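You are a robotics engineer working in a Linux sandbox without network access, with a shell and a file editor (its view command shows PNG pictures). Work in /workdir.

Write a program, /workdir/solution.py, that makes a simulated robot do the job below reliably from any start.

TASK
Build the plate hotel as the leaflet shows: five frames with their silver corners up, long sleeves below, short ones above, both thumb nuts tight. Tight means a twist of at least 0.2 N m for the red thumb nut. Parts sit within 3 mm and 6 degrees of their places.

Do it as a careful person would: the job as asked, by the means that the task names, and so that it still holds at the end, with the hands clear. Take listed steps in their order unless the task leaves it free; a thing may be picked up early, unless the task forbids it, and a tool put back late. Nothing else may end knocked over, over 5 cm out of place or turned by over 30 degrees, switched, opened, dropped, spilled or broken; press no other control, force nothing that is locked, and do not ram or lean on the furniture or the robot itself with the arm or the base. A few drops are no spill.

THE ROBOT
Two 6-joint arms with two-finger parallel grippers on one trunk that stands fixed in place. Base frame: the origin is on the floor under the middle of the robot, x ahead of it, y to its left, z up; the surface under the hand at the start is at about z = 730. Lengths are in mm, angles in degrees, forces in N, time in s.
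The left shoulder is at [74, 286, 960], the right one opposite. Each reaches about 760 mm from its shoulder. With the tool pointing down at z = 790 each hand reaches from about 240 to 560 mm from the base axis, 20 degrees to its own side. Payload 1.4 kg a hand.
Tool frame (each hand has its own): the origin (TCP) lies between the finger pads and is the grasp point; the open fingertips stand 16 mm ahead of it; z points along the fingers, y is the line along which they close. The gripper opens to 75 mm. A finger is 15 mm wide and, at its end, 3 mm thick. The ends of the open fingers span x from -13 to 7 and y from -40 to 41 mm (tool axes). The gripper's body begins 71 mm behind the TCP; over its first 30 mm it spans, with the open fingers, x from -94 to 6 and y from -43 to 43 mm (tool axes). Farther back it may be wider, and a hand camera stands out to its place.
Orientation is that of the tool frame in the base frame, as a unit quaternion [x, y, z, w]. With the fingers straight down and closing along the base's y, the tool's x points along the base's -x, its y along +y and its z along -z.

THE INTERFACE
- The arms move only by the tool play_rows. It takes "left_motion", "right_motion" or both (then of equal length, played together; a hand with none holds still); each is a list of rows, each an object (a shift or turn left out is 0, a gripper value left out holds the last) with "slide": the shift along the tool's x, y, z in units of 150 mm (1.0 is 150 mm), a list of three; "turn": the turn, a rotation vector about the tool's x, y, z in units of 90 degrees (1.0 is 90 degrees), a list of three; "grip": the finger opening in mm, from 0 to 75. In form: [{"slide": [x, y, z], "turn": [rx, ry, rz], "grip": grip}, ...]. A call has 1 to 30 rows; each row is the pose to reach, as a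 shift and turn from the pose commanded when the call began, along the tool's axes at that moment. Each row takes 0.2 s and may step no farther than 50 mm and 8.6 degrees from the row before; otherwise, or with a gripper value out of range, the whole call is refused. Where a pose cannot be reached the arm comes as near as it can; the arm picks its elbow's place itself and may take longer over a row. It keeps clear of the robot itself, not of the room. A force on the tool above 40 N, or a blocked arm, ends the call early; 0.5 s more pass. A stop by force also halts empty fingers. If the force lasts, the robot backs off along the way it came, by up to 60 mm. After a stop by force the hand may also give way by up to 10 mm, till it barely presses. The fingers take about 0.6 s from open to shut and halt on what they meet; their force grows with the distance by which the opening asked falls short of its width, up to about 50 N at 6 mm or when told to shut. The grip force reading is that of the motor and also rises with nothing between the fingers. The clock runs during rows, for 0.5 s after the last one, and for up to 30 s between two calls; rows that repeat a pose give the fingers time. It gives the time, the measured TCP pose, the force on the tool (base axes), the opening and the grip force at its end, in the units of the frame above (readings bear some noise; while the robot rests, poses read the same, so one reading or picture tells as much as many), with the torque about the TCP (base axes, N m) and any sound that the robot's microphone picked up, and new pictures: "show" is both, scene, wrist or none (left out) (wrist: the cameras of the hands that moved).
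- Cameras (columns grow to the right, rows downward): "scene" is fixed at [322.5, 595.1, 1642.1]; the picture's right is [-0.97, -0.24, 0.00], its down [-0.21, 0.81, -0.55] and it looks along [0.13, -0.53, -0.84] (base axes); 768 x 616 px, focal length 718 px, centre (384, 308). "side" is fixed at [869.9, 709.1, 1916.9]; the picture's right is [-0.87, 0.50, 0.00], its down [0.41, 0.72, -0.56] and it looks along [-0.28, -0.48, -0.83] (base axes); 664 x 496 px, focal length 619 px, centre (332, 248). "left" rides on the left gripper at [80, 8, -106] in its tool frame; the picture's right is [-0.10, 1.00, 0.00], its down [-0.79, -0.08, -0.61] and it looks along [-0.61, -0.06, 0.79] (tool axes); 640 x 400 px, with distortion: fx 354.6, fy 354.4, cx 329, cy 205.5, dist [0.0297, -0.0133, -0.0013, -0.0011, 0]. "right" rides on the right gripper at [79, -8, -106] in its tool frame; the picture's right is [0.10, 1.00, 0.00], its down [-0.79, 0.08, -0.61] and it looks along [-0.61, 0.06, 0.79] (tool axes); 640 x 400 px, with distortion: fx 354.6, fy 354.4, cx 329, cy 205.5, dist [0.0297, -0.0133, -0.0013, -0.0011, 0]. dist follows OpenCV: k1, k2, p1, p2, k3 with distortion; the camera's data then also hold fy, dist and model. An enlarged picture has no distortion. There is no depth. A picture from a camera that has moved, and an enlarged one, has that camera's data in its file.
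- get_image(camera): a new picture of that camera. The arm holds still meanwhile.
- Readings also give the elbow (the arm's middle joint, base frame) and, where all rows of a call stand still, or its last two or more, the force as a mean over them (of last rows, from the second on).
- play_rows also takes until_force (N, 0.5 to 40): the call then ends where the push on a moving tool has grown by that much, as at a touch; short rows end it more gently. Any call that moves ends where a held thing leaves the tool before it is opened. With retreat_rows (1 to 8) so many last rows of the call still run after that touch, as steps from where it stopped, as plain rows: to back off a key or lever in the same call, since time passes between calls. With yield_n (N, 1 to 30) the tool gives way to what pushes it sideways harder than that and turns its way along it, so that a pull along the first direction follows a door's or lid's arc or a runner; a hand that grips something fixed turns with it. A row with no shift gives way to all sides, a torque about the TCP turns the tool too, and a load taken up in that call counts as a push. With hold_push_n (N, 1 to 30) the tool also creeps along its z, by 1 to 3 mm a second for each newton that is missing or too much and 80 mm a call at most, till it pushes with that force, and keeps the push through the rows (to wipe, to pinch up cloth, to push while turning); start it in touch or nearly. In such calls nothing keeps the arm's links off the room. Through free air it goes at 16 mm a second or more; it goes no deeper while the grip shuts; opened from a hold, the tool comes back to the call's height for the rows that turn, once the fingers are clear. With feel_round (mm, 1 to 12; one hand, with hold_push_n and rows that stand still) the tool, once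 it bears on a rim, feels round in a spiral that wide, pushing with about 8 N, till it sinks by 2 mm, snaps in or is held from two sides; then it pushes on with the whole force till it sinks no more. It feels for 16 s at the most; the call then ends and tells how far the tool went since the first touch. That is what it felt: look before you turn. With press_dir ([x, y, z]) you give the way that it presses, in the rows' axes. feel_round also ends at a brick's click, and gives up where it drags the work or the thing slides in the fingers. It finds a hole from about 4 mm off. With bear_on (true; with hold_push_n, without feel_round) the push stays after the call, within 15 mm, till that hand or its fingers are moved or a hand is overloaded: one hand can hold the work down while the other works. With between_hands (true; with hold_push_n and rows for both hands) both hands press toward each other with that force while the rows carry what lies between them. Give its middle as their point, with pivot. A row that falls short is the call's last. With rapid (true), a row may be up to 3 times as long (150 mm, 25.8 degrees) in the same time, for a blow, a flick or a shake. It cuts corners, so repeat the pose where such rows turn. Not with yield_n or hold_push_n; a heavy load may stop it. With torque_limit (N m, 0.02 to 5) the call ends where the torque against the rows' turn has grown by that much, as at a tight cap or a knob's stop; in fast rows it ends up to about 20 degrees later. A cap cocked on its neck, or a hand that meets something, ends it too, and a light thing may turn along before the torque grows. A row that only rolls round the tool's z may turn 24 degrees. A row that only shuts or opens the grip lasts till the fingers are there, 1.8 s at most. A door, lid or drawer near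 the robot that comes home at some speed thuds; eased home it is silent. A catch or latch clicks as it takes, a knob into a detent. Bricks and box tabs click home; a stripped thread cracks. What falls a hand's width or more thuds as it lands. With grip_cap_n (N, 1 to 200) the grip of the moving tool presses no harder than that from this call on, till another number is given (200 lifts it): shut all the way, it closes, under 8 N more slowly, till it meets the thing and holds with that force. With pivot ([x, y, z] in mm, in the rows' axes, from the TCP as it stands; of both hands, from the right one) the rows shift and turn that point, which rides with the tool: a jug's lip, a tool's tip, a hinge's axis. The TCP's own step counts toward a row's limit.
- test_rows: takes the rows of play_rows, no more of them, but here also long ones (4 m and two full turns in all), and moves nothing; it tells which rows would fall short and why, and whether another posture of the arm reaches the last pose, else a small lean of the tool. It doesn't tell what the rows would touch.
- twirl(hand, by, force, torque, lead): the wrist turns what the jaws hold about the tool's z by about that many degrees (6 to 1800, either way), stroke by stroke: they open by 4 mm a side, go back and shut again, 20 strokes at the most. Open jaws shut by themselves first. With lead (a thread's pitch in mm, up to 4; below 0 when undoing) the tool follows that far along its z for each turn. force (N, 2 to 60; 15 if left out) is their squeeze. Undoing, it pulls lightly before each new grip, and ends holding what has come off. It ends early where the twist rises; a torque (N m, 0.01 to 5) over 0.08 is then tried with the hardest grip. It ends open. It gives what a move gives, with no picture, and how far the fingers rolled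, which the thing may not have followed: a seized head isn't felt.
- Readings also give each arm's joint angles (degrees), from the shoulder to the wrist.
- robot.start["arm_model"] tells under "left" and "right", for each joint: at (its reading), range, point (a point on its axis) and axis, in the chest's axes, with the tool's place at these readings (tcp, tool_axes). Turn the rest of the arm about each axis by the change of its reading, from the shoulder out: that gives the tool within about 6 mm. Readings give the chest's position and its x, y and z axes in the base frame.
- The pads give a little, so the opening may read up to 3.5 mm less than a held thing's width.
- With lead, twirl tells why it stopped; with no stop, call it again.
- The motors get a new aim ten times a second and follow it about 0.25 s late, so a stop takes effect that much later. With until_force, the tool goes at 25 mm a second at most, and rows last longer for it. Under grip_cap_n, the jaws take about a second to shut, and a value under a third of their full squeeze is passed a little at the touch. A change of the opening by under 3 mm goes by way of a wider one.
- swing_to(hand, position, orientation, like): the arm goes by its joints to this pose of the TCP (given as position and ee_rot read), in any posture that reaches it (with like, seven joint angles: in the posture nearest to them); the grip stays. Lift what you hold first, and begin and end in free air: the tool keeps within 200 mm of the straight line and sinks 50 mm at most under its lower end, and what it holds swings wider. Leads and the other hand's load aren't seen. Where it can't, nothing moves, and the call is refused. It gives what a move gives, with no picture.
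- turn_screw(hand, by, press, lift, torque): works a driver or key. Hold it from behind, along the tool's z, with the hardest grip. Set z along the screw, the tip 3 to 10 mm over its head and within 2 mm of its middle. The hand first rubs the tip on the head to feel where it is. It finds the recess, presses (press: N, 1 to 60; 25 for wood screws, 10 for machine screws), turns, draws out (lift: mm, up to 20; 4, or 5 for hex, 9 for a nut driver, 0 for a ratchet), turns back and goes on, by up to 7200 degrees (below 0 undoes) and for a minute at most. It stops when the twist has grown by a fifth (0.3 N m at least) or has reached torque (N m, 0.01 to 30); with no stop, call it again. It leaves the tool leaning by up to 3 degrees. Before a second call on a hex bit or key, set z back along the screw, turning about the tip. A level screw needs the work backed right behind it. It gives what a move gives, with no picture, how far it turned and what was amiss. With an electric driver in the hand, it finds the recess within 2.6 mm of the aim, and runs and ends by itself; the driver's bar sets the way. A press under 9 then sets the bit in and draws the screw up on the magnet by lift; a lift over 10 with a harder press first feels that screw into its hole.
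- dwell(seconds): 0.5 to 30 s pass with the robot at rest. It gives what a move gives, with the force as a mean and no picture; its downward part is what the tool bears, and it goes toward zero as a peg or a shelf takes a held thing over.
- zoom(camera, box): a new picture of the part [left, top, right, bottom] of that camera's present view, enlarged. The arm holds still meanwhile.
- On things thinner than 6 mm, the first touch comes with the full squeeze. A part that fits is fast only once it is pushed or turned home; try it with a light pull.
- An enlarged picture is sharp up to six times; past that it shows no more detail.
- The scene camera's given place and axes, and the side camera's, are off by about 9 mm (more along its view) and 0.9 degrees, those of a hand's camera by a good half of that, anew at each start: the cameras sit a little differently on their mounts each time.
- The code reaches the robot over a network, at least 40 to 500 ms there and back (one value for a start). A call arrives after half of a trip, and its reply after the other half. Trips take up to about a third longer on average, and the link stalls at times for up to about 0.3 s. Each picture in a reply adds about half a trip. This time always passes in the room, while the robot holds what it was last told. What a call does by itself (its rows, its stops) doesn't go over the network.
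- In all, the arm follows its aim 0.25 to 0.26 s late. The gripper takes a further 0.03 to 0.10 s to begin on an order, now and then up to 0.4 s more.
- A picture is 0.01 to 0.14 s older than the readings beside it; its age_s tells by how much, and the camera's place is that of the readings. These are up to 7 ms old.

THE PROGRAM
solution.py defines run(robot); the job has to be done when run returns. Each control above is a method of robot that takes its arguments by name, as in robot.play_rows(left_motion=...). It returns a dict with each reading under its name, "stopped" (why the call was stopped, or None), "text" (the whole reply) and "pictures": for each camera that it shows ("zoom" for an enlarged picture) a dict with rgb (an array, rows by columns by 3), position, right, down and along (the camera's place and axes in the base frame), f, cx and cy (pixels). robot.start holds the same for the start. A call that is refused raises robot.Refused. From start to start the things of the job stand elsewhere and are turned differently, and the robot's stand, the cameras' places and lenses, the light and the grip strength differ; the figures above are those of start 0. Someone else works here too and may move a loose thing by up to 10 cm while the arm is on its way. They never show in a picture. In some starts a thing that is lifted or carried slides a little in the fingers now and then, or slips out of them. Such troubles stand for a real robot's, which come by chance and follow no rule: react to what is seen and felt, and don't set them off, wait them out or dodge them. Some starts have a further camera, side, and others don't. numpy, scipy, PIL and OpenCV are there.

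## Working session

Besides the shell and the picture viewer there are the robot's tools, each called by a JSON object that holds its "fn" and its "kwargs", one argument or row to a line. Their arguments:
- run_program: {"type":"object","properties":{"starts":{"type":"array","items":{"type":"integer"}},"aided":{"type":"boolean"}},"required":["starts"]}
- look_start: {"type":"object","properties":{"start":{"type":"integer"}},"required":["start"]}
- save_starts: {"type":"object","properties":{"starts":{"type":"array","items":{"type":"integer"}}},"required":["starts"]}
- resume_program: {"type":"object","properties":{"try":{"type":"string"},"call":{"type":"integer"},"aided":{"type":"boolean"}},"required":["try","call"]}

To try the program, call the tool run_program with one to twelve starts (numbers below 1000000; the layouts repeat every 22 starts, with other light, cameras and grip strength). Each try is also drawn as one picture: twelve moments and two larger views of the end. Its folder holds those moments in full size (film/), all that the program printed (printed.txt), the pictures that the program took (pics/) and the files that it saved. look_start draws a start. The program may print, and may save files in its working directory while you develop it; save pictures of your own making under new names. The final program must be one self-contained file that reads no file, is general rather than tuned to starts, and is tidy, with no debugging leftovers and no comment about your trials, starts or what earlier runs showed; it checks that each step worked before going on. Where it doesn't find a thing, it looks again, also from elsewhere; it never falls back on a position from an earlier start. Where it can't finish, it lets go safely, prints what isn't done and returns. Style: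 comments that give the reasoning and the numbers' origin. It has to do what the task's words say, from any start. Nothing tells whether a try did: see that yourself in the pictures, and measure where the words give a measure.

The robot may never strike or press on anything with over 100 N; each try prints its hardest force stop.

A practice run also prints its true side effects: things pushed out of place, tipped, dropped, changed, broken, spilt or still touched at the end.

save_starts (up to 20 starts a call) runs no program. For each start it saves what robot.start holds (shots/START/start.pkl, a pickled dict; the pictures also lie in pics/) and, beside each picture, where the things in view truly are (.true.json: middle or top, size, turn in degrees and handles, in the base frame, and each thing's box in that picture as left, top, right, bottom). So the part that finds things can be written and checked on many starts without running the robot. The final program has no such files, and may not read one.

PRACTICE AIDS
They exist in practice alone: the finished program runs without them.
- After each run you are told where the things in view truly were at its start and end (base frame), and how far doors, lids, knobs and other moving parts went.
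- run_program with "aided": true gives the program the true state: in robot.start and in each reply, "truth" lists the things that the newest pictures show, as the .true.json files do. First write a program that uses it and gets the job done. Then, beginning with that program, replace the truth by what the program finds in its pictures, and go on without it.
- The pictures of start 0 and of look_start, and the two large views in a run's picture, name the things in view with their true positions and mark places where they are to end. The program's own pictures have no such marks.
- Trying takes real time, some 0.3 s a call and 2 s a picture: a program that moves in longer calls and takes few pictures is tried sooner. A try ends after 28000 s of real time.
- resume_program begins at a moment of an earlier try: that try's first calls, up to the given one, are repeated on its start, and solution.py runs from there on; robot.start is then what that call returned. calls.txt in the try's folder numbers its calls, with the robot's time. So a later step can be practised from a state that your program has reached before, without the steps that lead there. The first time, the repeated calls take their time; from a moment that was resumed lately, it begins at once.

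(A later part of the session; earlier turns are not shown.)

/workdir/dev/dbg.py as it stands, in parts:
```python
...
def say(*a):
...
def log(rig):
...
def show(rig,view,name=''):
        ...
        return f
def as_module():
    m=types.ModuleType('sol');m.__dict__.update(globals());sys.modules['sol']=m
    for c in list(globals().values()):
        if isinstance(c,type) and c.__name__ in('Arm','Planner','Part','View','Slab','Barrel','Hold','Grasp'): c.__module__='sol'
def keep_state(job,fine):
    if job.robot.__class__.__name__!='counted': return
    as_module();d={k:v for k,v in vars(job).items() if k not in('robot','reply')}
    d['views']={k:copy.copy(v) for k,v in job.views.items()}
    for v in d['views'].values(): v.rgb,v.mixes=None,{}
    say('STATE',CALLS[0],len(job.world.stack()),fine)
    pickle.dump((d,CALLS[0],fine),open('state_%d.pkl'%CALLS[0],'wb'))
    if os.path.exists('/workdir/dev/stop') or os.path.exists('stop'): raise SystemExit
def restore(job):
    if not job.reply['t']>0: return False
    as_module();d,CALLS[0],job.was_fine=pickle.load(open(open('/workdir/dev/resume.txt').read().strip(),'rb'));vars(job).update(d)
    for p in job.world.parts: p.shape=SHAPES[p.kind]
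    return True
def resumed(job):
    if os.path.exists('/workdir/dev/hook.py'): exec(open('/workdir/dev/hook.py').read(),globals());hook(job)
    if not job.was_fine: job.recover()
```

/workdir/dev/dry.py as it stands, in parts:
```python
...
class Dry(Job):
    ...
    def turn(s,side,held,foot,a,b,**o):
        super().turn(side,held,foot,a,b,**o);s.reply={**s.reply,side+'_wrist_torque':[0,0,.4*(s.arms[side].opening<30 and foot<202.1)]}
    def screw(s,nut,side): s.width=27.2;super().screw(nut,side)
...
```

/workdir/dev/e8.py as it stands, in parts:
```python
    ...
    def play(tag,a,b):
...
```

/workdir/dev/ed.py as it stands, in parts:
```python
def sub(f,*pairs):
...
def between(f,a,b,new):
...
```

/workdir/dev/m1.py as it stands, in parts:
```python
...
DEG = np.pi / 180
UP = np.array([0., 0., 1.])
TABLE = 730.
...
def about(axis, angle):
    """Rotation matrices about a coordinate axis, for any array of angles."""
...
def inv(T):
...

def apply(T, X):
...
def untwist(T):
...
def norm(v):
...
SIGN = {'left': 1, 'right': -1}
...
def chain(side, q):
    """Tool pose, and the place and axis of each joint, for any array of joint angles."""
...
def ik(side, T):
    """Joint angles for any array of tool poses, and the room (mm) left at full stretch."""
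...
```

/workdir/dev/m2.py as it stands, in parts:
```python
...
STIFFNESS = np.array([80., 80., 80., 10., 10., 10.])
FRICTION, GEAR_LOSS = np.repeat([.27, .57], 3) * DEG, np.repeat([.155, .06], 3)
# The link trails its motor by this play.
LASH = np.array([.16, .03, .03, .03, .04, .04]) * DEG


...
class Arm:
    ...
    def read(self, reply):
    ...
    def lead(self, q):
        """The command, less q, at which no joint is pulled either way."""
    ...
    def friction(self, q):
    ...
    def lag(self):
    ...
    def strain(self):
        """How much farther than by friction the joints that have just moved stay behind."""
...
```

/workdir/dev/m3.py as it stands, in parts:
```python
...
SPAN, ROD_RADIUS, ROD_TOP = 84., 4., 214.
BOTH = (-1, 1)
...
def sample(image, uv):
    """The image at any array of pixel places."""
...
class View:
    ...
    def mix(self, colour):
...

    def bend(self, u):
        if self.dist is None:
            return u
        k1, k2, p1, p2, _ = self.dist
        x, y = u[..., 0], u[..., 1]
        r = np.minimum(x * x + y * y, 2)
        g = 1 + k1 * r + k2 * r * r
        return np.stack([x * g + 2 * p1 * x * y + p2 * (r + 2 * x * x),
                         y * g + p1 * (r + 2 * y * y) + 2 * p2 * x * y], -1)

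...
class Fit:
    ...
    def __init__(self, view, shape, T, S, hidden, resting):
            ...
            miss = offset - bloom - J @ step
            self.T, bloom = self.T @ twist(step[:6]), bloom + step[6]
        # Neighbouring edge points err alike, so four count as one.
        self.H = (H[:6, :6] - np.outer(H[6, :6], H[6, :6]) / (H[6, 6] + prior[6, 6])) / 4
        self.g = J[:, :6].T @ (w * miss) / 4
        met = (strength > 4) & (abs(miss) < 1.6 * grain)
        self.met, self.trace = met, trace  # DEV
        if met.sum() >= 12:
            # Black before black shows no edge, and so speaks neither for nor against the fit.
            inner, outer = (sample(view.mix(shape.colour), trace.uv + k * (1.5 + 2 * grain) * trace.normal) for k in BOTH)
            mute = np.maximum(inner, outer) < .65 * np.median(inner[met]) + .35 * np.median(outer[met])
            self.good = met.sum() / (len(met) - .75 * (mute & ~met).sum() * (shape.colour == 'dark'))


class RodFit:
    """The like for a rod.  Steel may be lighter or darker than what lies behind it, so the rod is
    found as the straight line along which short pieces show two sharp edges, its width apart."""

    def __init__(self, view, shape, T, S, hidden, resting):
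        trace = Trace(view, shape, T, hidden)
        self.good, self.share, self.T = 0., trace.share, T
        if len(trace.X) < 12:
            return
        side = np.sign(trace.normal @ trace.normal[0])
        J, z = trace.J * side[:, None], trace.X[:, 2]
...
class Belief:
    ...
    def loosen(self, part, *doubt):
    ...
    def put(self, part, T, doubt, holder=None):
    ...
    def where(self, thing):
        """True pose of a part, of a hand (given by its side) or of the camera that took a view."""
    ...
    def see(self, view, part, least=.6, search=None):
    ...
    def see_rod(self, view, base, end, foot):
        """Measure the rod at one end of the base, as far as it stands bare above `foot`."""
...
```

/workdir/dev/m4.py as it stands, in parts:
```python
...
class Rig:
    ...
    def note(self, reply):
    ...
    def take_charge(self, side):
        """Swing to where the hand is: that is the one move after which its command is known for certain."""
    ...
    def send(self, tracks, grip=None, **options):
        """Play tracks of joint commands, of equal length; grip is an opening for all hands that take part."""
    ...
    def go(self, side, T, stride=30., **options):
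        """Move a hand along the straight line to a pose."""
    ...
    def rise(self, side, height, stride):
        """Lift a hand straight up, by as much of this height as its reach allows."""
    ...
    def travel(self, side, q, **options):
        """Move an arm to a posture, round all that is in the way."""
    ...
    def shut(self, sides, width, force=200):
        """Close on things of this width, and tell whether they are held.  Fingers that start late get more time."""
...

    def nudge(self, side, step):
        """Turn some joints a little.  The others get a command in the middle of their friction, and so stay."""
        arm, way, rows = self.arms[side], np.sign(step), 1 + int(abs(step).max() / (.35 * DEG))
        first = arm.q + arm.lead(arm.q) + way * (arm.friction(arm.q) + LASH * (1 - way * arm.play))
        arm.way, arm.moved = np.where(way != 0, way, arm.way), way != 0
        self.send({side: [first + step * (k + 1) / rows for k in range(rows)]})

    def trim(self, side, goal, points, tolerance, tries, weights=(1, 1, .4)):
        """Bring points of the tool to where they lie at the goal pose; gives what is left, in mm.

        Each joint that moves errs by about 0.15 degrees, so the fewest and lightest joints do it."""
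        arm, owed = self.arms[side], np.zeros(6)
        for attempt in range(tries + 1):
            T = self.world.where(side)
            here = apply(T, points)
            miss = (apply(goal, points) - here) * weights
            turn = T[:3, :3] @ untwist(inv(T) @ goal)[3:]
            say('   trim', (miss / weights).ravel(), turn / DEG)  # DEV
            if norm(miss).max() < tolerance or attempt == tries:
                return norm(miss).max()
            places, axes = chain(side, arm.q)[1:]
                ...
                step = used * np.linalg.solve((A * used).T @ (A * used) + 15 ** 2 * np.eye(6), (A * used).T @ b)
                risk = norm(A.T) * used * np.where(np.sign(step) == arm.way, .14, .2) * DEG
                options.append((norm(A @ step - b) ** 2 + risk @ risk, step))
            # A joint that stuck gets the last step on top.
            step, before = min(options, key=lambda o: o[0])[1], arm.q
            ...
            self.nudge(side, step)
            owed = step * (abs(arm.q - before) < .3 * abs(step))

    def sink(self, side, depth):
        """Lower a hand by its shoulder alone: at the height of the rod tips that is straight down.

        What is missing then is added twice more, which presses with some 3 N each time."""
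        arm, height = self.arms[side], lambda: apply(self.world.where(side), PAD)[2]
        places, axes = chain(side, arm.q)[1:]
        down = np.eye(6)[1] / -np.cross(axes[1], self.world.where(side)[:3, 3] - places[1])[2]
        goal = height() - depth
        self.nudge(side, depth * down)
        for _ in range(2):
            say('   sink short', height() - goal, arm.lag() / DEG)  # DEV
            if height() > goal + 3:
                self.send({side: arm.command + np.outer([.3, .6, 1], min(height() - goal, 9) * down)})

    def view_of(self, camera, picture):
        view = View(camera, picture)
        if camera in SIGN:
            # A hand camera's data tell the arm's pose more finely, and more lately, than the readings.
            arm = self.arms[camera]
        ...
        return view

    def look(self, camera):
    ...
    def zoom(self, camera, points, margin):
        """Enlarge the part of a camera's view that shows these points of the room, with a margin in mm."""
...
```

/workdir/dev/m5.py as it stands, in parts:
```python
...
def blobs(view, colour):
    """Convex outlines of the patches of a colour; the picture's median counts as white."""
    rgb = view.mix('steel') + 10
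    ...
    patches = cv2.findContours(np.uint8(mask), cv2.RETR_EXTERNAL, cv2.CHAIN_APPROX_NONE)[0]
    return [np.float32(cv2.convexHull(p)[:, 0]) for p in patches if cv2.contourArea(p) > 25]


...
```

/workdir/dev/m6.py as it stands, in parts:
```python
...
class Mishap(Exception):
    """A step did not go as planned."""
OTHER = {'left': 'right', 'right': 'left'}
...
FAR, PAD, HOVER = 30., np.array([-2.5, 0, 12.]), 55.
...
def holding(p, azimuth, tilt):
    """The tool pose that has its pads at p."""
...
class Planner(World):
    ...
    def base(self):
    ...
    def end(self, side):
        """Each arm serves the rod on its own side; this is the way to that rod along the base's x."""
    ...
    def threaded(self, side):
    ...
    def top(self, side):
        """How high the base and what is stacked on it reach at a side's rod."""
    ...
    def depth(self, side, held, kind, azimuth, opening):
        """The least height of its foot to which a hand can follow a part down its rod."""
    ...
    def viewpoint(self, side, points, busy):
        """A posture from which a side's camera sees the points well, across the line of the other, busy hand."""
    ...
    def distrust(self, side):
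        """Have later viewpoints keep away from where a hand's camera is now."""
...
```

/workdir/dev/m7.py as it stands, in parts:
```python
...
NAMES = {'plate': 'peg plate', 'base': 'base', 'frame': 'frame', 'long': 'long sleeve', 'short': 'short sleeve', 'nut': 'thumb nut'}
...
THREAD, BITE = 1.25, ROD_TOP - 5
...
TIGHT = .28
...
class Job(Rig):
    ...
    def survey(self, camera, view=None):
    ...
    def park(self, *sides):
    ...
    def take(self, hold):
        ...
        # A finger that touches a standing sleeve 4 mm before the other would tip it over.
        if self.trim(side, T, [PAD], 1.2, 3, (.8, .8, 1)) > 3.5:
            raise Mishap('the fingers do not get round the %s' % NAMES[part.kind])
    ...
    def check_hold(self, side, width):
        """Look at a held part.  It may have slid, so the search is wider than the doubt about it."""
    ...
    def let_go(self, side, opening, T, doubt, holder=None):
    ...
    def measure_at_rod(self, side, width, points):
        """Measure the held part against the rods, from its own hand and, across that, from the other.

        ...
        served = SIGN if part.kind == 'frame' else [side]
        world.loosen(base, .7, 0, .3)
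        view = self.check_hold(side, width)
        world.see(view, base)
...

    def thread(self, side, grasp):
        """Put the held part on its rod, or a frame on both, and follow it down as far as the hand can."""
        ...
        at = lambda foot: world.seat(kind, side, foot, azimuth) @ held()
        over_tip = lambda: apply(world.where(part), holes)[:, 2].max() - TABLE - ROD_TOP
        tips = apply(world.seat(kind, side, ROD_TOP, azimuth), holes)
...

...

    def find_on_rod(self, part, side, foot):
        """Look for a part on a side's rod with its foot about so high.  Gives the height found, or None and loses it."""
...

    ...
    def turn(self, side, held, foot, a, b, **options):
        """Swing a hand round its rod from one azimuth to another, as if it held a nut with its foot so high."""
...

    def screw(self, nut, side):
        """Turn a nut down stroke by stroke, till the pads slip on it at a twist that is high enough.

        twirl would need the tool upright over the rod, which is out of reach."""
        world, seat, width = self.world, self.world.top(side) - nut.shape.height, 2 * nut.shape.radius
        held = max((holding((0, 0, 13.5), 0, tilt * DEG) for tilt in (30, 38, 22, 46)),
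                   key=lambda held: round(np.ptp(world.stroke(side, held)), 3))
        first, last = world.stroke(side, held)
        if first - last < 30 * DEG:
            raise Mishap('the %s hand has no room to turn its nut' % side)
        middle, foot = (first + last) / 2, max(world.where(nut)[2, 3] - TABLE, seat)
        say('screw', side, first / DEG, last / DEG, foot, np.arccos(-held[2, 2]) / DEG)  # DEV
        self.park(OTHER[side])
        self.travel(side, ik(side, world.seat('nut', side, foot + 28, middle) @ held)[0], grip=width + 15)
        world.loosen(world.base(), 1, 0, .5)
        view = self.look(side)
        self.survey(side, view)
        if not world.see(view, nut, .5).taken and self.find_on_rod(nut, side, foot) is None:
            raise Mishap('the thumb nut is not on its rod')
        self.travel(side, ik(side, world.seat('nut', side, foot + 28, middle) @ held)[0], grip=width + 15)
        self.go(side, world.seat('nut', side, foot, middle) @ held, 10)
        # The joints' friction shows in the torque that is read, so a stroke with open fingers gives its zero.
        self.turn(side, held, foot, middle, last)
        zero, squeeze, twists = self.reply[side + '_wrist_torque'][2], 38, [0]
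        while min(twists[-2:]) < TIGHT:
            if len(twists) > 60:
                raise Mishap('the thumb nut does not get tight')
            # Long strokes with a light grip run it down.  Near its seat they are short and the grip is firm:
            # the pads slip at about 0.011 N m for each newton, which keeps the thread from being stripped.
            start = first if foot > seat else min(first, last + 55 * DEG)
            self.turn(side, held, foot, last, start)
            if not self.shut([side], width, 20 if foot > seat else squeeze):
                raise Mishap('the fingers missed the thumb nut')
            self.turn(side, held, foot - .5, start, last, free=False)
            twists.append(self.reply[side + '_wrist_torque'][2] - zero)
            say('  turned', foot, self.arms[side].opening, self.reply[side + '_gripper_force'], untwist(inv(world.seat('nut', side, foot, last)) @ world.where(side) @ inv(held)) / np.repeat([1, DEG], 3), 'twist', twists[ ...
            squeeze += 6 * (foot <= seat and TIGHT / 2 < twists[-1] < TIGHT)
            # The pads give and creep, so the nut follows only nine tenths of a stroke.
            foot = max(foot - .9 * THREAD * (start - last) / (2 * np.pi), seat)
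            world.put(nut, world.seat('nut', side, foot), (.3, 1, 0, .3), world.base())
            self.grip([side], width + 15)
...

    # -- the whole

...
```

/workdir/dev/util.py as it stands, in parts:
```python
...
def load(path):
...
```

View /tmp/m.png

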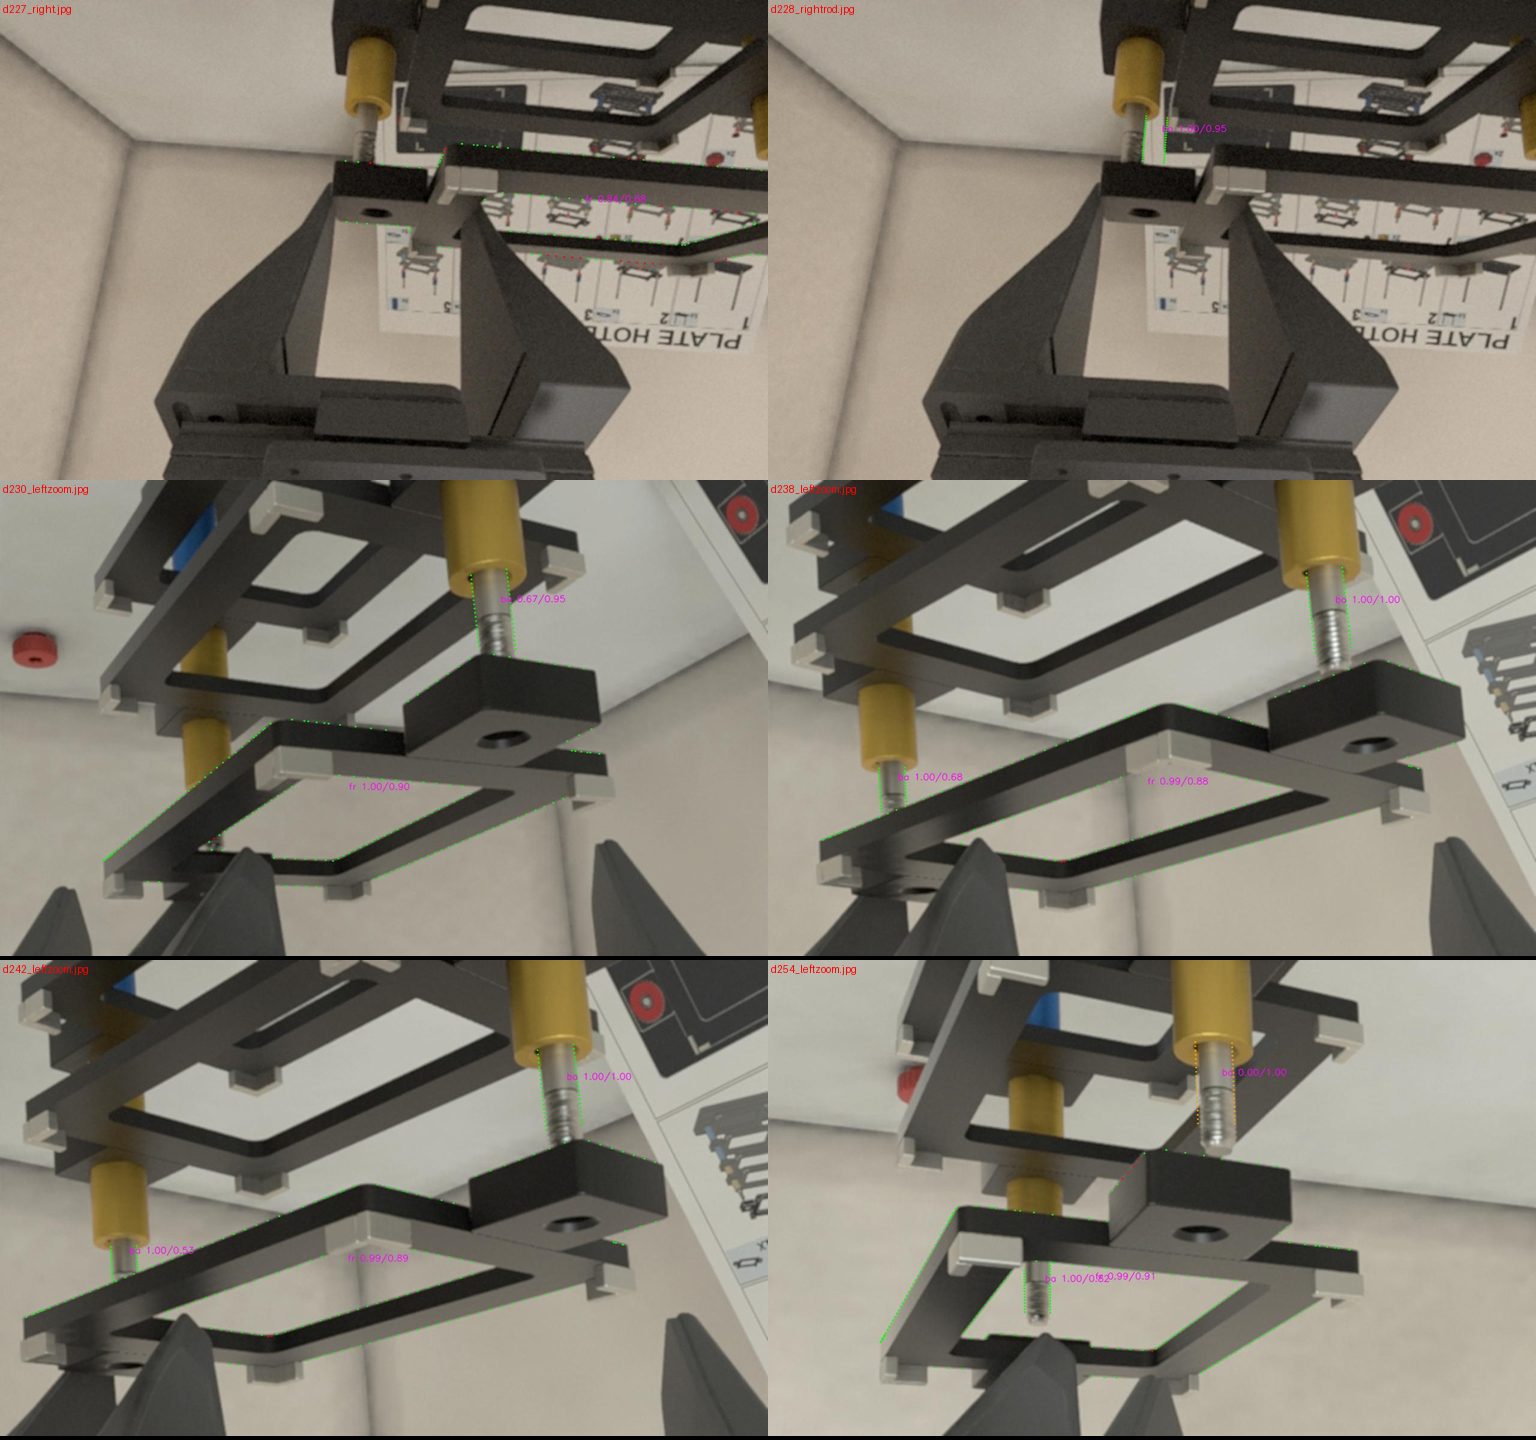

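```bash
cd /workdir/dev && export OMP_NUM_THREADS=1 && cp -r /workdir/dev /workdir/dev_bak7 && cat > /tmp/e.py <<'EOF'
import sys;sys.path.insert(0,'/workdir/dev')
from ed import *
# hue evidence
sub('m3.py','''    def bend(self, u):''','''    def patches(self, colour):
        """Where the picture has a colour; its median counts as white."""
        if (colour,) not in self.mixes:
            rgb = self.mix('steel') + 10
            r, g, b = np.log(rgb / np.median(rgb[::4, ::4], (0, 1))).transpose(2, 0, 1)
            self.mixes[colour,] = np.uint8({'blue': (b - r > .35) & (b - g > .17), 'red': (r - g > .35) & (g - b < .3),
                                            'yellow': (g - b > .27) & (r - g < .7 * (g - b)) & (r - g > .03)}[colour])
        return self.mixes[colour,]

    def bend(self, u):''')
between('m3.py','''    """Convex outlines of the patches of a colour; the''','''    return [np.float32(cv2.convexHull''','''    """Convex outlines of the patches of a colour."""
    patches = cv2.findContours(view.patches(colour), cv2.RETR_EXTERNAL, cv2.CHAIN_APPROX_NONE)[0]
''')
between('m3.py','''            # Black before black shows no edge''','''

class RodFit''','''            # Before black, a part may show no sharp edge.  A black one is then given the benefit of the doubt,
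            # a coloured one if its colour ends about there.
            image = view.patches(shape.colour) if isinstance(shape, Barrel) else view.mix(shape.colour)
            inner, outer = (sample(image, trace.uv + k * (1.5 + 2 * grain) * trace.normal) for k in BOTH)
            mute = inner > outer if isinstance(shape, Barrel) else (shape.colour == 'dark') & (
                np.maximum(inner, outer) < .65 * np.median(inner[met]) + .35 * np.median(outer[met]))
            self.good = met.sum() / (len(met) - .75 * (mute & ~met).sum())
''')
# trim, sink, jiggle
sub('m4.py','''weights=(1, 1, .4)):''','''weights):''',
'''        Each joint that moves errs by about 0.15 degrees, so the fewest and lightest joints do it."""''',
'''        Each joint that moves errs, the elbow most, so the fewest and lightest joints do it."""''',
'''np.where(np.sign(step) == arm.way, .14, .2) * DEG''','''JUDDER * np.where(np.sign(step) == arm.way, 1, 1.3)''',
'''            # A joint that stuck gets the last step on top.''','''            # A joint that stuck gets the last step on top, or at least its judder.''',
'''            owed = step * (abs(''','''            owed = np.sign(step) * np.maximum(abs(step), JUDDER) * (abs(''')
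sub('m2.py','''# The link trails its motor by this play.
LASH = np.array([.16, .03, .03, .03, .04, .04]) * DEG
''','''# The link trails its motor by the play LASH.  Sticking and slipping make a short step err by JUDDER.
LASH, JUDDER = np.array([[.16, .03, .03, .03, .04, .04], [.15, .22, .45, .2, .15, .15]]) * DEG
''')
between('m4.py','    def sink(self','    def view_of','''    def sink(self, side, depth):
        """Lower a hand by its shoulder alone: at the height of the rod tips that is straight down."""
        places, axes = chain(side, self.arms[side].q)[1:]
        self.nudge(side, depth * np.eye(6)[1] / -np.cross(axes[1], self.world.where(side)[:3, 3] - places[1])[2])

    def jiggle(self, side, point):
        """Press a point of the tool down with 4 N while a side force of 2.5 N circles, to shake a hole down its chamfer.

        That is half of what would tip the base.  The elbow is left to stick; the other joints are led past their friction."""
        arm = self.arms[side]
        T, places, axes = chain(side, arm.q)
        bend = lambda force: (np.cross(apply(T, point) - places, force) * axes).sum(1) / 1000 / STIFFNESS
        pressing = arm.q + arm.lead(arm.q) + bend(-4 * UP) + arm.friction(arm.q) * np.eye(6)[1]
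        asides = [bend(2.5 * turn[:, 0]) for turn in about(2, np.arange(9) * 45 * DEG)]
        arm.way, arm.moved = np.zeros(6), np.zeros(6, bool)
        self.send({side: [pressing + aside + np.sign(aside) * arm.friction(arm.q) * [1, 0, 0, 1, 1, 1] for aside in asides] + [pressing]})

''')
between('m7.py','''        world.loosen(base, .7, 0, .3)
        view = self.check_hold''','''    def thread(self''','''        # A rod is thin and may be mistaken for the gap beside it, so what is stacked right under it goes first.
        cues = [base] + list(dict.fromkeys(p for s in SIGN for p in world.threaded(s)[-1:]))
        rod = lambda s: world.see_rod(view, base, world.end(s), max(world.top(s), ROD_TOP - 70)).taken
        world.loosen(base, .7, 0, .3)
        view = self.check_hold(side, width)
        for cue in cues:
            world.see(view, cue, .7)
        rod(side)
        show(self, view, 'rod')  # DEV
        view = self.look(other)
        for cue in cues + [part]:
            world.see(view, cue, .7)
        show(self, view, 'obs')  # DEV
        view = self.zoom(other, points, 15)
        seen, rods = world.see(view, part).taken, [rod(s) for s in served]
        show(self, view, 'zoom')  # DEV
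        return seen and any(rods)

    def drop_on(self, side, holes, tips):
        """Lower the held part so that its holes take the rods' tips.  Tells whether they did."""
        world, part = self.world, self.world.held(side)
        off = lambda: apply(world.where(part), holes) - tips
        # A part that has missed stops on a tip, or 3 mm lower on the thread's shoulder.  A nut drops only 5 mm in all.
        wanted, enough = (4, 2.7) if part.kind == 'nut' else (6.5, 6)
        self.sink(side, off()[:, 2].max() + (7 if part.kind == 'nut' else 11))
        for hole in np.resize(holes, (2 * len(holes), 3)):
            say('   sank', off().ravel(), self.arms[side].lag() / DEG)  # DEV
            if off()[:, 2].max() > -wanted:
                self.jiggle(side, apply(inv(world.where(side)) @ world.where(part), hole))
        say('  sunk', off().ravel(), self.arms[side].lag() / DEG)  # DEV
        return off()[:, 2].max() < -enough and norm(off()[:, :2]).max() < 7

''')
between('m7.py','''        over_tip = lambda''','''    def find_on_rod''','''        tips = lambda: apply(world.seat(kind, side, ROD_TOP, azimuth), holes)
        points = np.concatenate([tips() + h * UP for h in (-30, -10, 8)] + [
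            apply(world.seat(kind, side, ROD_TOP + 7, azimuth), part.shape.marks)])

        def lined_up():
            """Measure and trim in turn.  The chamfers catch a rod from 2.5 mm off; half of that is left for the measuring."""
            for _ in range(4):
                if not self.measure_at_rod(side, grasp.width, points):
                    return False
                before = apply(world.where(part), holes)
                left = self.trim(side, at(ROD_TOP + 7), apply(inv(held()), holes), .8, 4, (1, 1, .2))
                say('  left', left, 'moved', norm(apply(world.where(part), holes) - before).max())  # DEV
                if left < 1.3 and norm(apply(world.where(part), holes) - before).max() < 6:
                    break
            return left < 2.5

        self.travel(side, ik(side, at(ROD_TOP + 24))[0])
        for _ in range(4):
            self.travel(other, world.viewpoint(other, points, ik(side, at(ROD_TOP + 7))[0]), grip=75)
            self.go(side, at(ROD_TOP + 8), 8)
            if lined_up() and self.drop_on(side, holes, tips()):
                break
            self.rise(side, 18 + (tips() - apply(world.where(part), holes))[:, 2].max(), 8)
            self.take_charge(side)
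            world.distrust(other)
        else:
            raise Mishap('the %s does not go on its rod' % NAMES[kind])
        opening, grip, seat = grasp.width + 14, held(), world.top(side)
        if kind == 'nut':
            # A first turn, with a light push, starts the thread, so that the nut can't wobble when it is let go.
            turned = np.clip(world.stroke(side, grip)[1], azimuth - 60 * DEG, azimuth)
            self.park(other)
            self.shut([side], grasp.width, 20)
            self.turn(side, grip, BITE - 2, azimuth, turned, free=False)
            self.let_go(side, opening, world.seat(kind, side, BITE), (.4, 1.5, .2, .3), world.base())
            self.turn(side, grip, BITE, turned, azimuth)
            return self.rise(side, 25, 15)
        foot = world.depth(side, grip, kind, azimuth, opening)
        self.go(side, at(foot), 12, free=False)
        say('  down to', foot, 'seat', seat, world.where(part)[2, 3] - TABLE, self.arms[side].strain() / DEG)  # DEV
        self.let_go(side, opening, world.seat(kind, side, seat), (.4, .3, .2, .3), world.base())
        self.go(side, world.seat(kind, side, ROD_TOP + 12, azimuth) @ grip, 20, free=False)
        if self.find_on_rod(part, side, seat) is None:
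            raise Mishap('the %s is not seen on its seat' % NAMES[kind])

''')
between('m7.py','''    def screw(self''','''    # -- the whole''','''    def screw(self, nut, side):
        """Turn a nut down stroke by stroke, till the twist on it is high enough.

        twirl would need the tool upright over the rod, which is out of reach."""
        world, seat, width = self.world, self.world.top(side) - nut.shape.height, 2 * nut.shape.radius
        held = max((holding((0, 0, 13.5), 0, tilt * DEG) for tilt in (30, 38, 22, 46)),
                   key=lambda held: round(np.ptp(world.stroke(side, held)), 3))
        first, last = world.stroke(side, held)
        if first - last < 30 * DEG:
            raise Mishap('the %s hand has no room to turn its nut' % side)
        here = middle = (first + last) / 2
        foot = max(world.where(nut)[2, 3] - TABLE, seat)
        say('screw', side, first / DEG, last / DEG, foot, np.arccos(-held[2, 2]) / DEG)  # DEV
        hover = lambda: self.travel(side, ik(side, world.seat('nut', side, foot + 28, middle) @ held)[0], grip=width + 15)
        self.park(OTHER[side])
        hover()
        world.loosen(world.base(), 1, 0, .5)
        view = self.look(side)
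        self.survey(side, view)
        if not world.see(view, nut).taken:
            if self.find_on_rod(nut, side, foot) is None:
                raise Mishap('the thumb nut is not on its rod')
            self.park(OTHER[side])
            hover()
        show(self, view, 'nut')  # DEV
        foot = max(world.where(nut)[2, 3] - TABLE, seat)
        self.go(side, world.seat('nut', side, foot, middle) @ held, 10)

        def swing(azimuth, **options):
            nonlocal here
            self.turn(side, held, foot, here, azimuth, **options)
            here = azimuth
            return self.reply[side + '_wrist_torque'][2]

        def stroke(azimuths, squeeze, limit):
            """Grip, turn piece by piece till the twist passes the limit, and let go.  Gives the twist; None if the pads slid."""
            nonlocal foot
            swing(azimuths[0])
            if not self.shut([side], width, squeeze):
                raise Mishap('the fingers missed the thumb nut')
            axis = lambda: (world.where(side) @ inv(held))[:2, 3]
            gripped = axis()
            for azimuth in azimuths[1:]:
                twist = swing(azimuth, free=False) - zero
                # Pads that slide round a fast nut roll the hand aside, and off the nut after some 10 mm.
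                slid = norm(axis() - gripped) > 5.5
                say('  turned', foot, azimuth / DEG, self.arms[side].opening, self.reply[side + '_gripper_force'], axis() - gripped, untwist(inv(world.seat('nut', side, foot, here)) @ world.where(side) @ inv(held))[:3], 'twist', twist, zero, nut_truth(self, side) if len(azimuths) > 2 else '')  # DEV
                if twist > limit or slid:
                    break
            # The pads give and creep, so the nut follows only nine tenths of a stroke.
            foot = max(foot - .9 * THREAD * (azimuths[0] - here) / (2 * np.pi), seat)
            world.put(nut, world.seat('nut', side, foot), (.3, 1, 0, .3), world.base())
            self.grip([side], width + 15)
            return None if slid and twist < limit else twist

        # The joints' friction shows in the torque that is read, so a stroke with open fingers gives its zero.
        short = middle + np.linspace(15, -15, 4) * DEG
        zero = np.mean([swing(azimuth) for azimuth in short][1:])
        # Long strokes with a light grip run the nut down; within two turns of the seat they feel for it every 28 degrees.
        for _ in range(int(3 * np.pi * (foot + 1 - seat) / THREAD / (first - last))):
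            near = foot < seat + 2 * THREAD
            twist = stroke(np.linspace(first, last, 2 + near * int((first - last) / (28 * DEG))), 20, TIGHT / 2)
            if near and (twist is None or twist > TIGHT / 2):
                break
        # Short firm ones tighten it.  The pads slip at 0.012 N m for each newton, so the thread can't be stripped.
        twists = [0]
        while min(twists[-2:]) < TIGHT:
            if len(twists) > 15:
                raise Mishap('the thumb nut does not get tight')
            twists.append(stroke(short, 38 + len(twists), TIGHT) or 0)
        swing(middle)
        self.rise(side, 30, 15)
        found = self.find_on_rod(nut, side, seat)
        if found is None or found > seat + 2.5:
            raise Mishap('the thumb nut is not seen down on the frame')
        self.tight.add(side)

''')
sub('m7.py','''self.trim(side, T, [PAD], 1.2, 3, (.8, .8, 1))''','''self.trim(side, T, [PAD], 1.2, 3, (.8, .8, .8))''')
sub('dbg.py','''def as_module''','''def nut_truth(job,side):
    if not TRUTH or not os.path.exists('/workdir/dev/nuttruth'): return ''
    r=job.robot.get_image(camera=side);t=[t for t in r.get('truth') or [] if 'nut' in t['name'] and t['centre'][2]>900]
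    return [(x['centre'][2],x['yaw']) for x in t]
def my_start(): return os.getcwd().split('start')[-1].split('_')[0]
def as_module''',
'''pickle.load(open(open('/workdir/dev/resume.txt').read().strip(),'rb'));vars(job).update(d)''',
'''pickle.load(open(dict(l.split() for l in open('/workdir/dev/resume.txt'))[my_start()],'rb'));vars(job).update(d)
    job.note(job.reply);NOW[0]=job.reply['t']''',
'''    if os.path.exists('/workdir/dev/hook.py'): exec(open('/workdir/dev/hook.py').read(),globals());hook(job)''',
'''    f='/workdir/dev/hook_%s.py'%my_start()
    if os.path.exists(f): exec(open(f).read(),globals());hook(job)''')
sub('dry.py',"foot<202.1)]}","foot<202.1)]}","    def nudge(s","    def jiggle(s,*a): pass\n    def nudge(s")
EOF
python3 /tmp/e.py; python3 dry.py 10 5; grep -n "turned\|screw" /tmp/dry_10.txt | tail -22 | cut -c1-150; grep STATE ../runs/020_start10/say.txt | head -16 | tr '\n' ' '; grep STATE ../runs/020_start5/say.txt | tail -22 | tr '\n' ' '; head -5 ../runs/020_start10/calls.txt | cut -c1-150;  sed -n '24,32p' ../runs/020_start10/calls.txt | cut -c1-100
```

```text
10 OK  859s cpu23 Lf40 Rl38 Ll38 Rf40 Rl38 Ll38 Lf40 Rs38 Ls38 Lf40 Rs38 Ls38 Rf40 Rn38 Ln50
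5 OK  885s cpu25 BASE524,30,-89@90,90 Lf34 Rl38 Ll38 Lf40 Rl38 Ll38 Rf40 Rs38 Ls38 Lf40 Rs38 Ls38 Rf40 Rn38 Ln33
186: 676.6 screw left 31.74 -78.26 209.0 46.0
187: 694.4   turned 209.0 27.2 0.0 [ 0.   0.  -0.5 -0.   0.   0. ] twist 0.0 0.0
188: 702.0   turned 208.66 27.2 0.0 [ 0.   0.  -0.5  0.   0.   0. ] twist 0.0 0.0
189: 709.6   turned 208.31 27.2 0.0 [ 0.   0.  -0.5  0.   0.   0. ] twist 0.0 0.0
190: 717.2   turned 207.97 27.2 0.0 [ 0.   0.  -0.5  0.   0.   0. ] twist 0.0 0.0
191: 724.8   turned 207.62 27.2 0.0 [-0.  -0.  -0.5  0.  -0.   0. ] twist 0.0 0.0
192: 732.4   turned 207.28 27.2 0.0 [ 0.   0.  -0.5 -0.   0.   0. ] twist 0.0 0.0
193: 740.0   turned 206.94 27.2 0.0 [ 0.   0.  -0.5  0.   0.   0. ] twist 0.0 0.0
194: 747.6   turned 206.59 27.2 0.0 [ 0.   0.  -0.5  0.   0.   0. ] twist 0.0 0.0
195: 755.2   turned 206.25 27.2 0.0 [ 0.   0.  -0.5  0.   0.   0. ] twist 0.0 0.0
196: 762.8   turned 205.91 27.2 0.0 [-0.   0.  -0.5 -0.   0.   0. ] twist 0.0 0.0
197: 770.4   turned 205.56 27.2 0.0 [ 0.   0.  -0.5 -0.   0.   0. ] twist 0.0 0.0
198: 778.0   turned 205.22 27.2 0.0 [-0.  -0.  -0.5 -0.   0.   0. ] twist 0.0 0.0
199: 785.6   turned 204.88 27.2 0.0 [ 0.   0.  -0.5  0.   0.   0. ] twist 0.0 0.0
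200: 793.2   turned 204.53 27.2 0.0 [-0.   0.  -0.5 -0.   0.   0. ] twist 0.0 0.0
201: 800.8   turned 204.19 27.2 0.0 [-0.   0.  -0.5 -0.   0.   0. ] twist 0.0 0.0
202: 808.4   turned 203.84 27.2 0.0 [-0.   0.  -0.5 -0.   0.   0. ] twist 0.0 0.0
203: 816.0   turned 203.5 27.2 0.0 [ 0.   0.  -0.5 -0.   0.   0. ] twist 0.0 0.0
204: 823.6   turned 203.16 27.2 0.0 [ 0.   0.  -0.5  0.   0.   0. ] twist 0.0 0.0
205: 831.2   turned 202.81 27.2 0.0 [-0.   0.  -0.5  0.   0.   0. ] twist 0.0 0.0
206: 838.8   turned 202.47 27.2 0.0 [ 0.   0.  -0.5  0.   0.   0. ] twist 0.4 0.0
207: 846.4   turned 202.12 27.2 0.0 [ 0.   0.  -0.5 -0.   0.   0. ] twist 0.4 0.0
  50.6 STATE 26 0 True  197.4 STATE 124 0 False  222.0 STATE 134 0 True  312.8 STATE 190 1 True  365.7 STATE 216 2 True  432.2 STATE 258 3 True  499.3 STATE 296 4 True  556.0 STATE 326 5 True  620.9 STATE 367 6 True  675.4 STATE 396 7 True  729.6 STATE 426 8 True  795.8 STATE 467 9 True  860.6 STATE 504 10 True  917.6 STATE 538 11 True  987.1 STATE 586 12 True 1042.8 STATE 617 13 True  855.2 STATE 596 11 True  896.8 STATE 624 12 True 1001.3 STATE 716 12 False 1023.5 STATE 727 12 True 1132.0 STATE 825 12 False 1152.1 STATE 835 12 True 1275.4 STATE 947 12 False 1296.3 STATE 957 12 True 1338.9 STATE 987 13 True 1386.0 STATE 1018 14 True 1402.7 STATE 1029 14 False 1412.3 STATE 1034 14 True 1648.2 STATE 1120 14 False 1654.7 STATE 1124 14 True 1709.7 STATE 1150 14 False 1715.9 STATE 1154 14 True 1731.0 STATE 1164 14 False 1740.4 STATE 1169 14 True 1755.8 STATE 1179 14 False 1765.4 STATE 1184 14 True 1811.0 STATE 1206 14 False 1817.5 STATE 1210 14 True 1 4.2 s swing_to
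2 7.1 s play_rows
3 8.2 s swing_to
4 10.7 s play_rows
5 13.3 s play_rows
24 52.3 s get_image
25 53.6 s get_image
26 54.8 s get_image
27 56.1 s get_image
28 60.0 s swing_to
29 63.9 s play_rows
30 64.3 s get_image
31 67.5 s play_rows
32 69.6 s play_rowsTraceback (most recent call last):
  File "/tmp/e.py", line 14, in <module>
    between('m3.py','''    """Convex outlines of the patches of a colour; the''','''    return [np.float32(cv2.convexHull''','''    """Convex outlines of the patches of a colour."""
    ~~~~~~~^^^^^^^^^^^^^^^^^^^^^^^^^^^^^^^^^^^^^^^^^^^^^^^^^^^^^^^^^^^^^^^^^^^^^^^^^^^^^^^^^^^^^^^^^^^^^^^^^^^^^^^^^^^^^^^^^^^^^^^^^^^^^^^^^^^^^^^^^^^^^^^^^^^^^^^^^^^^^^^^^^^^^^^^^^
        patches = cv2.findContours(view.patches(colour), cv2.RETR_EXTERNAL, cv2.CHAIN_APPROX_NONE)[0]
        ^^^^^^^^^^^^^^^^^^^^^^^^^^^^^^^^^^^^^^^^^^^^^^^^^^^^^^^^^^^^^^^^^^^^^^^^^^^^^^^^^^^^^^^^^^^^^
    ''')
    ^^^^
  File "/workdir/dev/ed.py", line 9, in between
    assert s.count(a)==1,(f,s.count(a),a)
           ^^^^^^^^^^^^^
AssertionError: ('m3.py', 0, '    """Convex outlines of the patches of a colour; the')
```

```bash
cd /workdir; cat all.sh; ls dev dev_bak7; grep -n "def patches\|Convex outlines" dev/m3.py; diff -r dev dev_bak7 | head -80; cat dev/ed.py; wc -l dev/m*.py dev/dbg.py
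```

```text
#!/bin/bash
cd /workdir; ./mk.sh m1 m2 m3 m5 m6 m4 m7 dbg
dev:
a1.py
a10.py
a11.py
a12.py
a2.py
a3.py
a4.py
a5.py
a6.py
a7.py
a8.py
a9.py
b1.py
b2.py
b3.py
b4.py
b5.py
b6.py
b7.py
cal20.pkl
cal26.pkl
cal4.pkl
cm.py
dbg.py
dry.py
e1.py
e10.py
e2.py
e3.py
e4.py
e5.py
e6.py
e7.py
e8.py
e9.py
ed.py
env.py
f1.py
f2.py
finger.pkl
fr.py
he.pkl
k1.py
kin.py
lay.py
lib0.py
m1.png
m1.py
m2.png
m2.py
m2x.py
m3.png
m3.py
m4.png
m4.py
m5.py
m5a.py
m6.py
m7.py
mont.py
old2_m4.py
old_m3.py
old_m4.py
rt.py
t1.py
t2.py
t3.py
util.py
vis0.py
x0.py
x1.py
x2.py
x3.py

dev_bak7:
a1.py
a10.py
a11.py
a12.py
a2.py
a3.py
a4.py
a5.py
a6.py
a7.py
a8.py
a9.py
b1.py
b2.py
b3.py
b4.py
b5.py
b6.py
b7.py
cal20.pkl
cal26.pkl
cal4.pkl
cm.py
dbg.py
dry.py
e1.py
e10.py
e2.py
e3.py
e4.py
e5.py
e6.py
e7.py
e8.py
e9.py
ed.py
env.py
f1.py
f2.py
finger.pkl
fr.py
he.pkl
k1.py
kin.py
lay.py
lib0.py
m1.png
m1.py
m2.png
m2.py
m2x.py
m3.png
m3.py
m4.png
m4.py
m5.py
m5a.py
m6.py
m7.py
mont.py
old2_m4.py
old_m3.py
old_m4.py
rt.py
t1.py
t2.py
t3.py
util.py
vis0.py
x0.py
x1.py
x2.py
x3.py
198:    def patches(self, colour):
diff -r dev/m3.py dev_bak7/m3.py
198,206d197
<     def patches(self, colour):
<         """Where the picture has a colour; its median counts as white."""
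<         if (colour,) not in self.mixes:
<             rgb = self.mix('steel') + 10
<             r, g, b = np.log(rgb / np.median(rgb[::4, ::4], (0, 1))).transpose(2, 0, 1)
<             self.mixes[colour,] = np.uint8({'blue': (b - r > .35) & (b - g > .17), 'red': (r - g > .35) & (g - b < .3),
<                                             'yellow': (g - b > .27) & (r - g < .7 * (g - b)) & (r - g > .03)}[colour])
<         return self.mixes[colour,]
< 
def sub(f,*pairs):
    s=open('/workdir/dev/'+f).read()
    for a,b in zip(pairs[::2],pairs[1::2]):
        assert s.count(a)==1,(f,s.count(a),a)
        s=s.replace(a,b)
    open('/workdir/dev/'+f,'w').write(s)
def between(f,a,b,new):
    s=open('/workdir/dev/'+f).read()
    assert s.count(a)==1,(f,s.count(a),a)
    i=s.index(a);j=s.index(b,i+1) if b else len(s)
    open('/workdir/dev/'+f,'w').write(s[:i]+new+s[j:])
   133 dev/m1.py
    84 dev/m2.py
    63 dev/m2x.py
   563 dev/m3.py
   190 dev/m4.py
   188 dev/m5.py
    25 dev/m5a.py
   483 dev/m6.py
   483 dev/m7.py
    14 dev/mont.py
    80 dev/dbg.py
  2306 total
```

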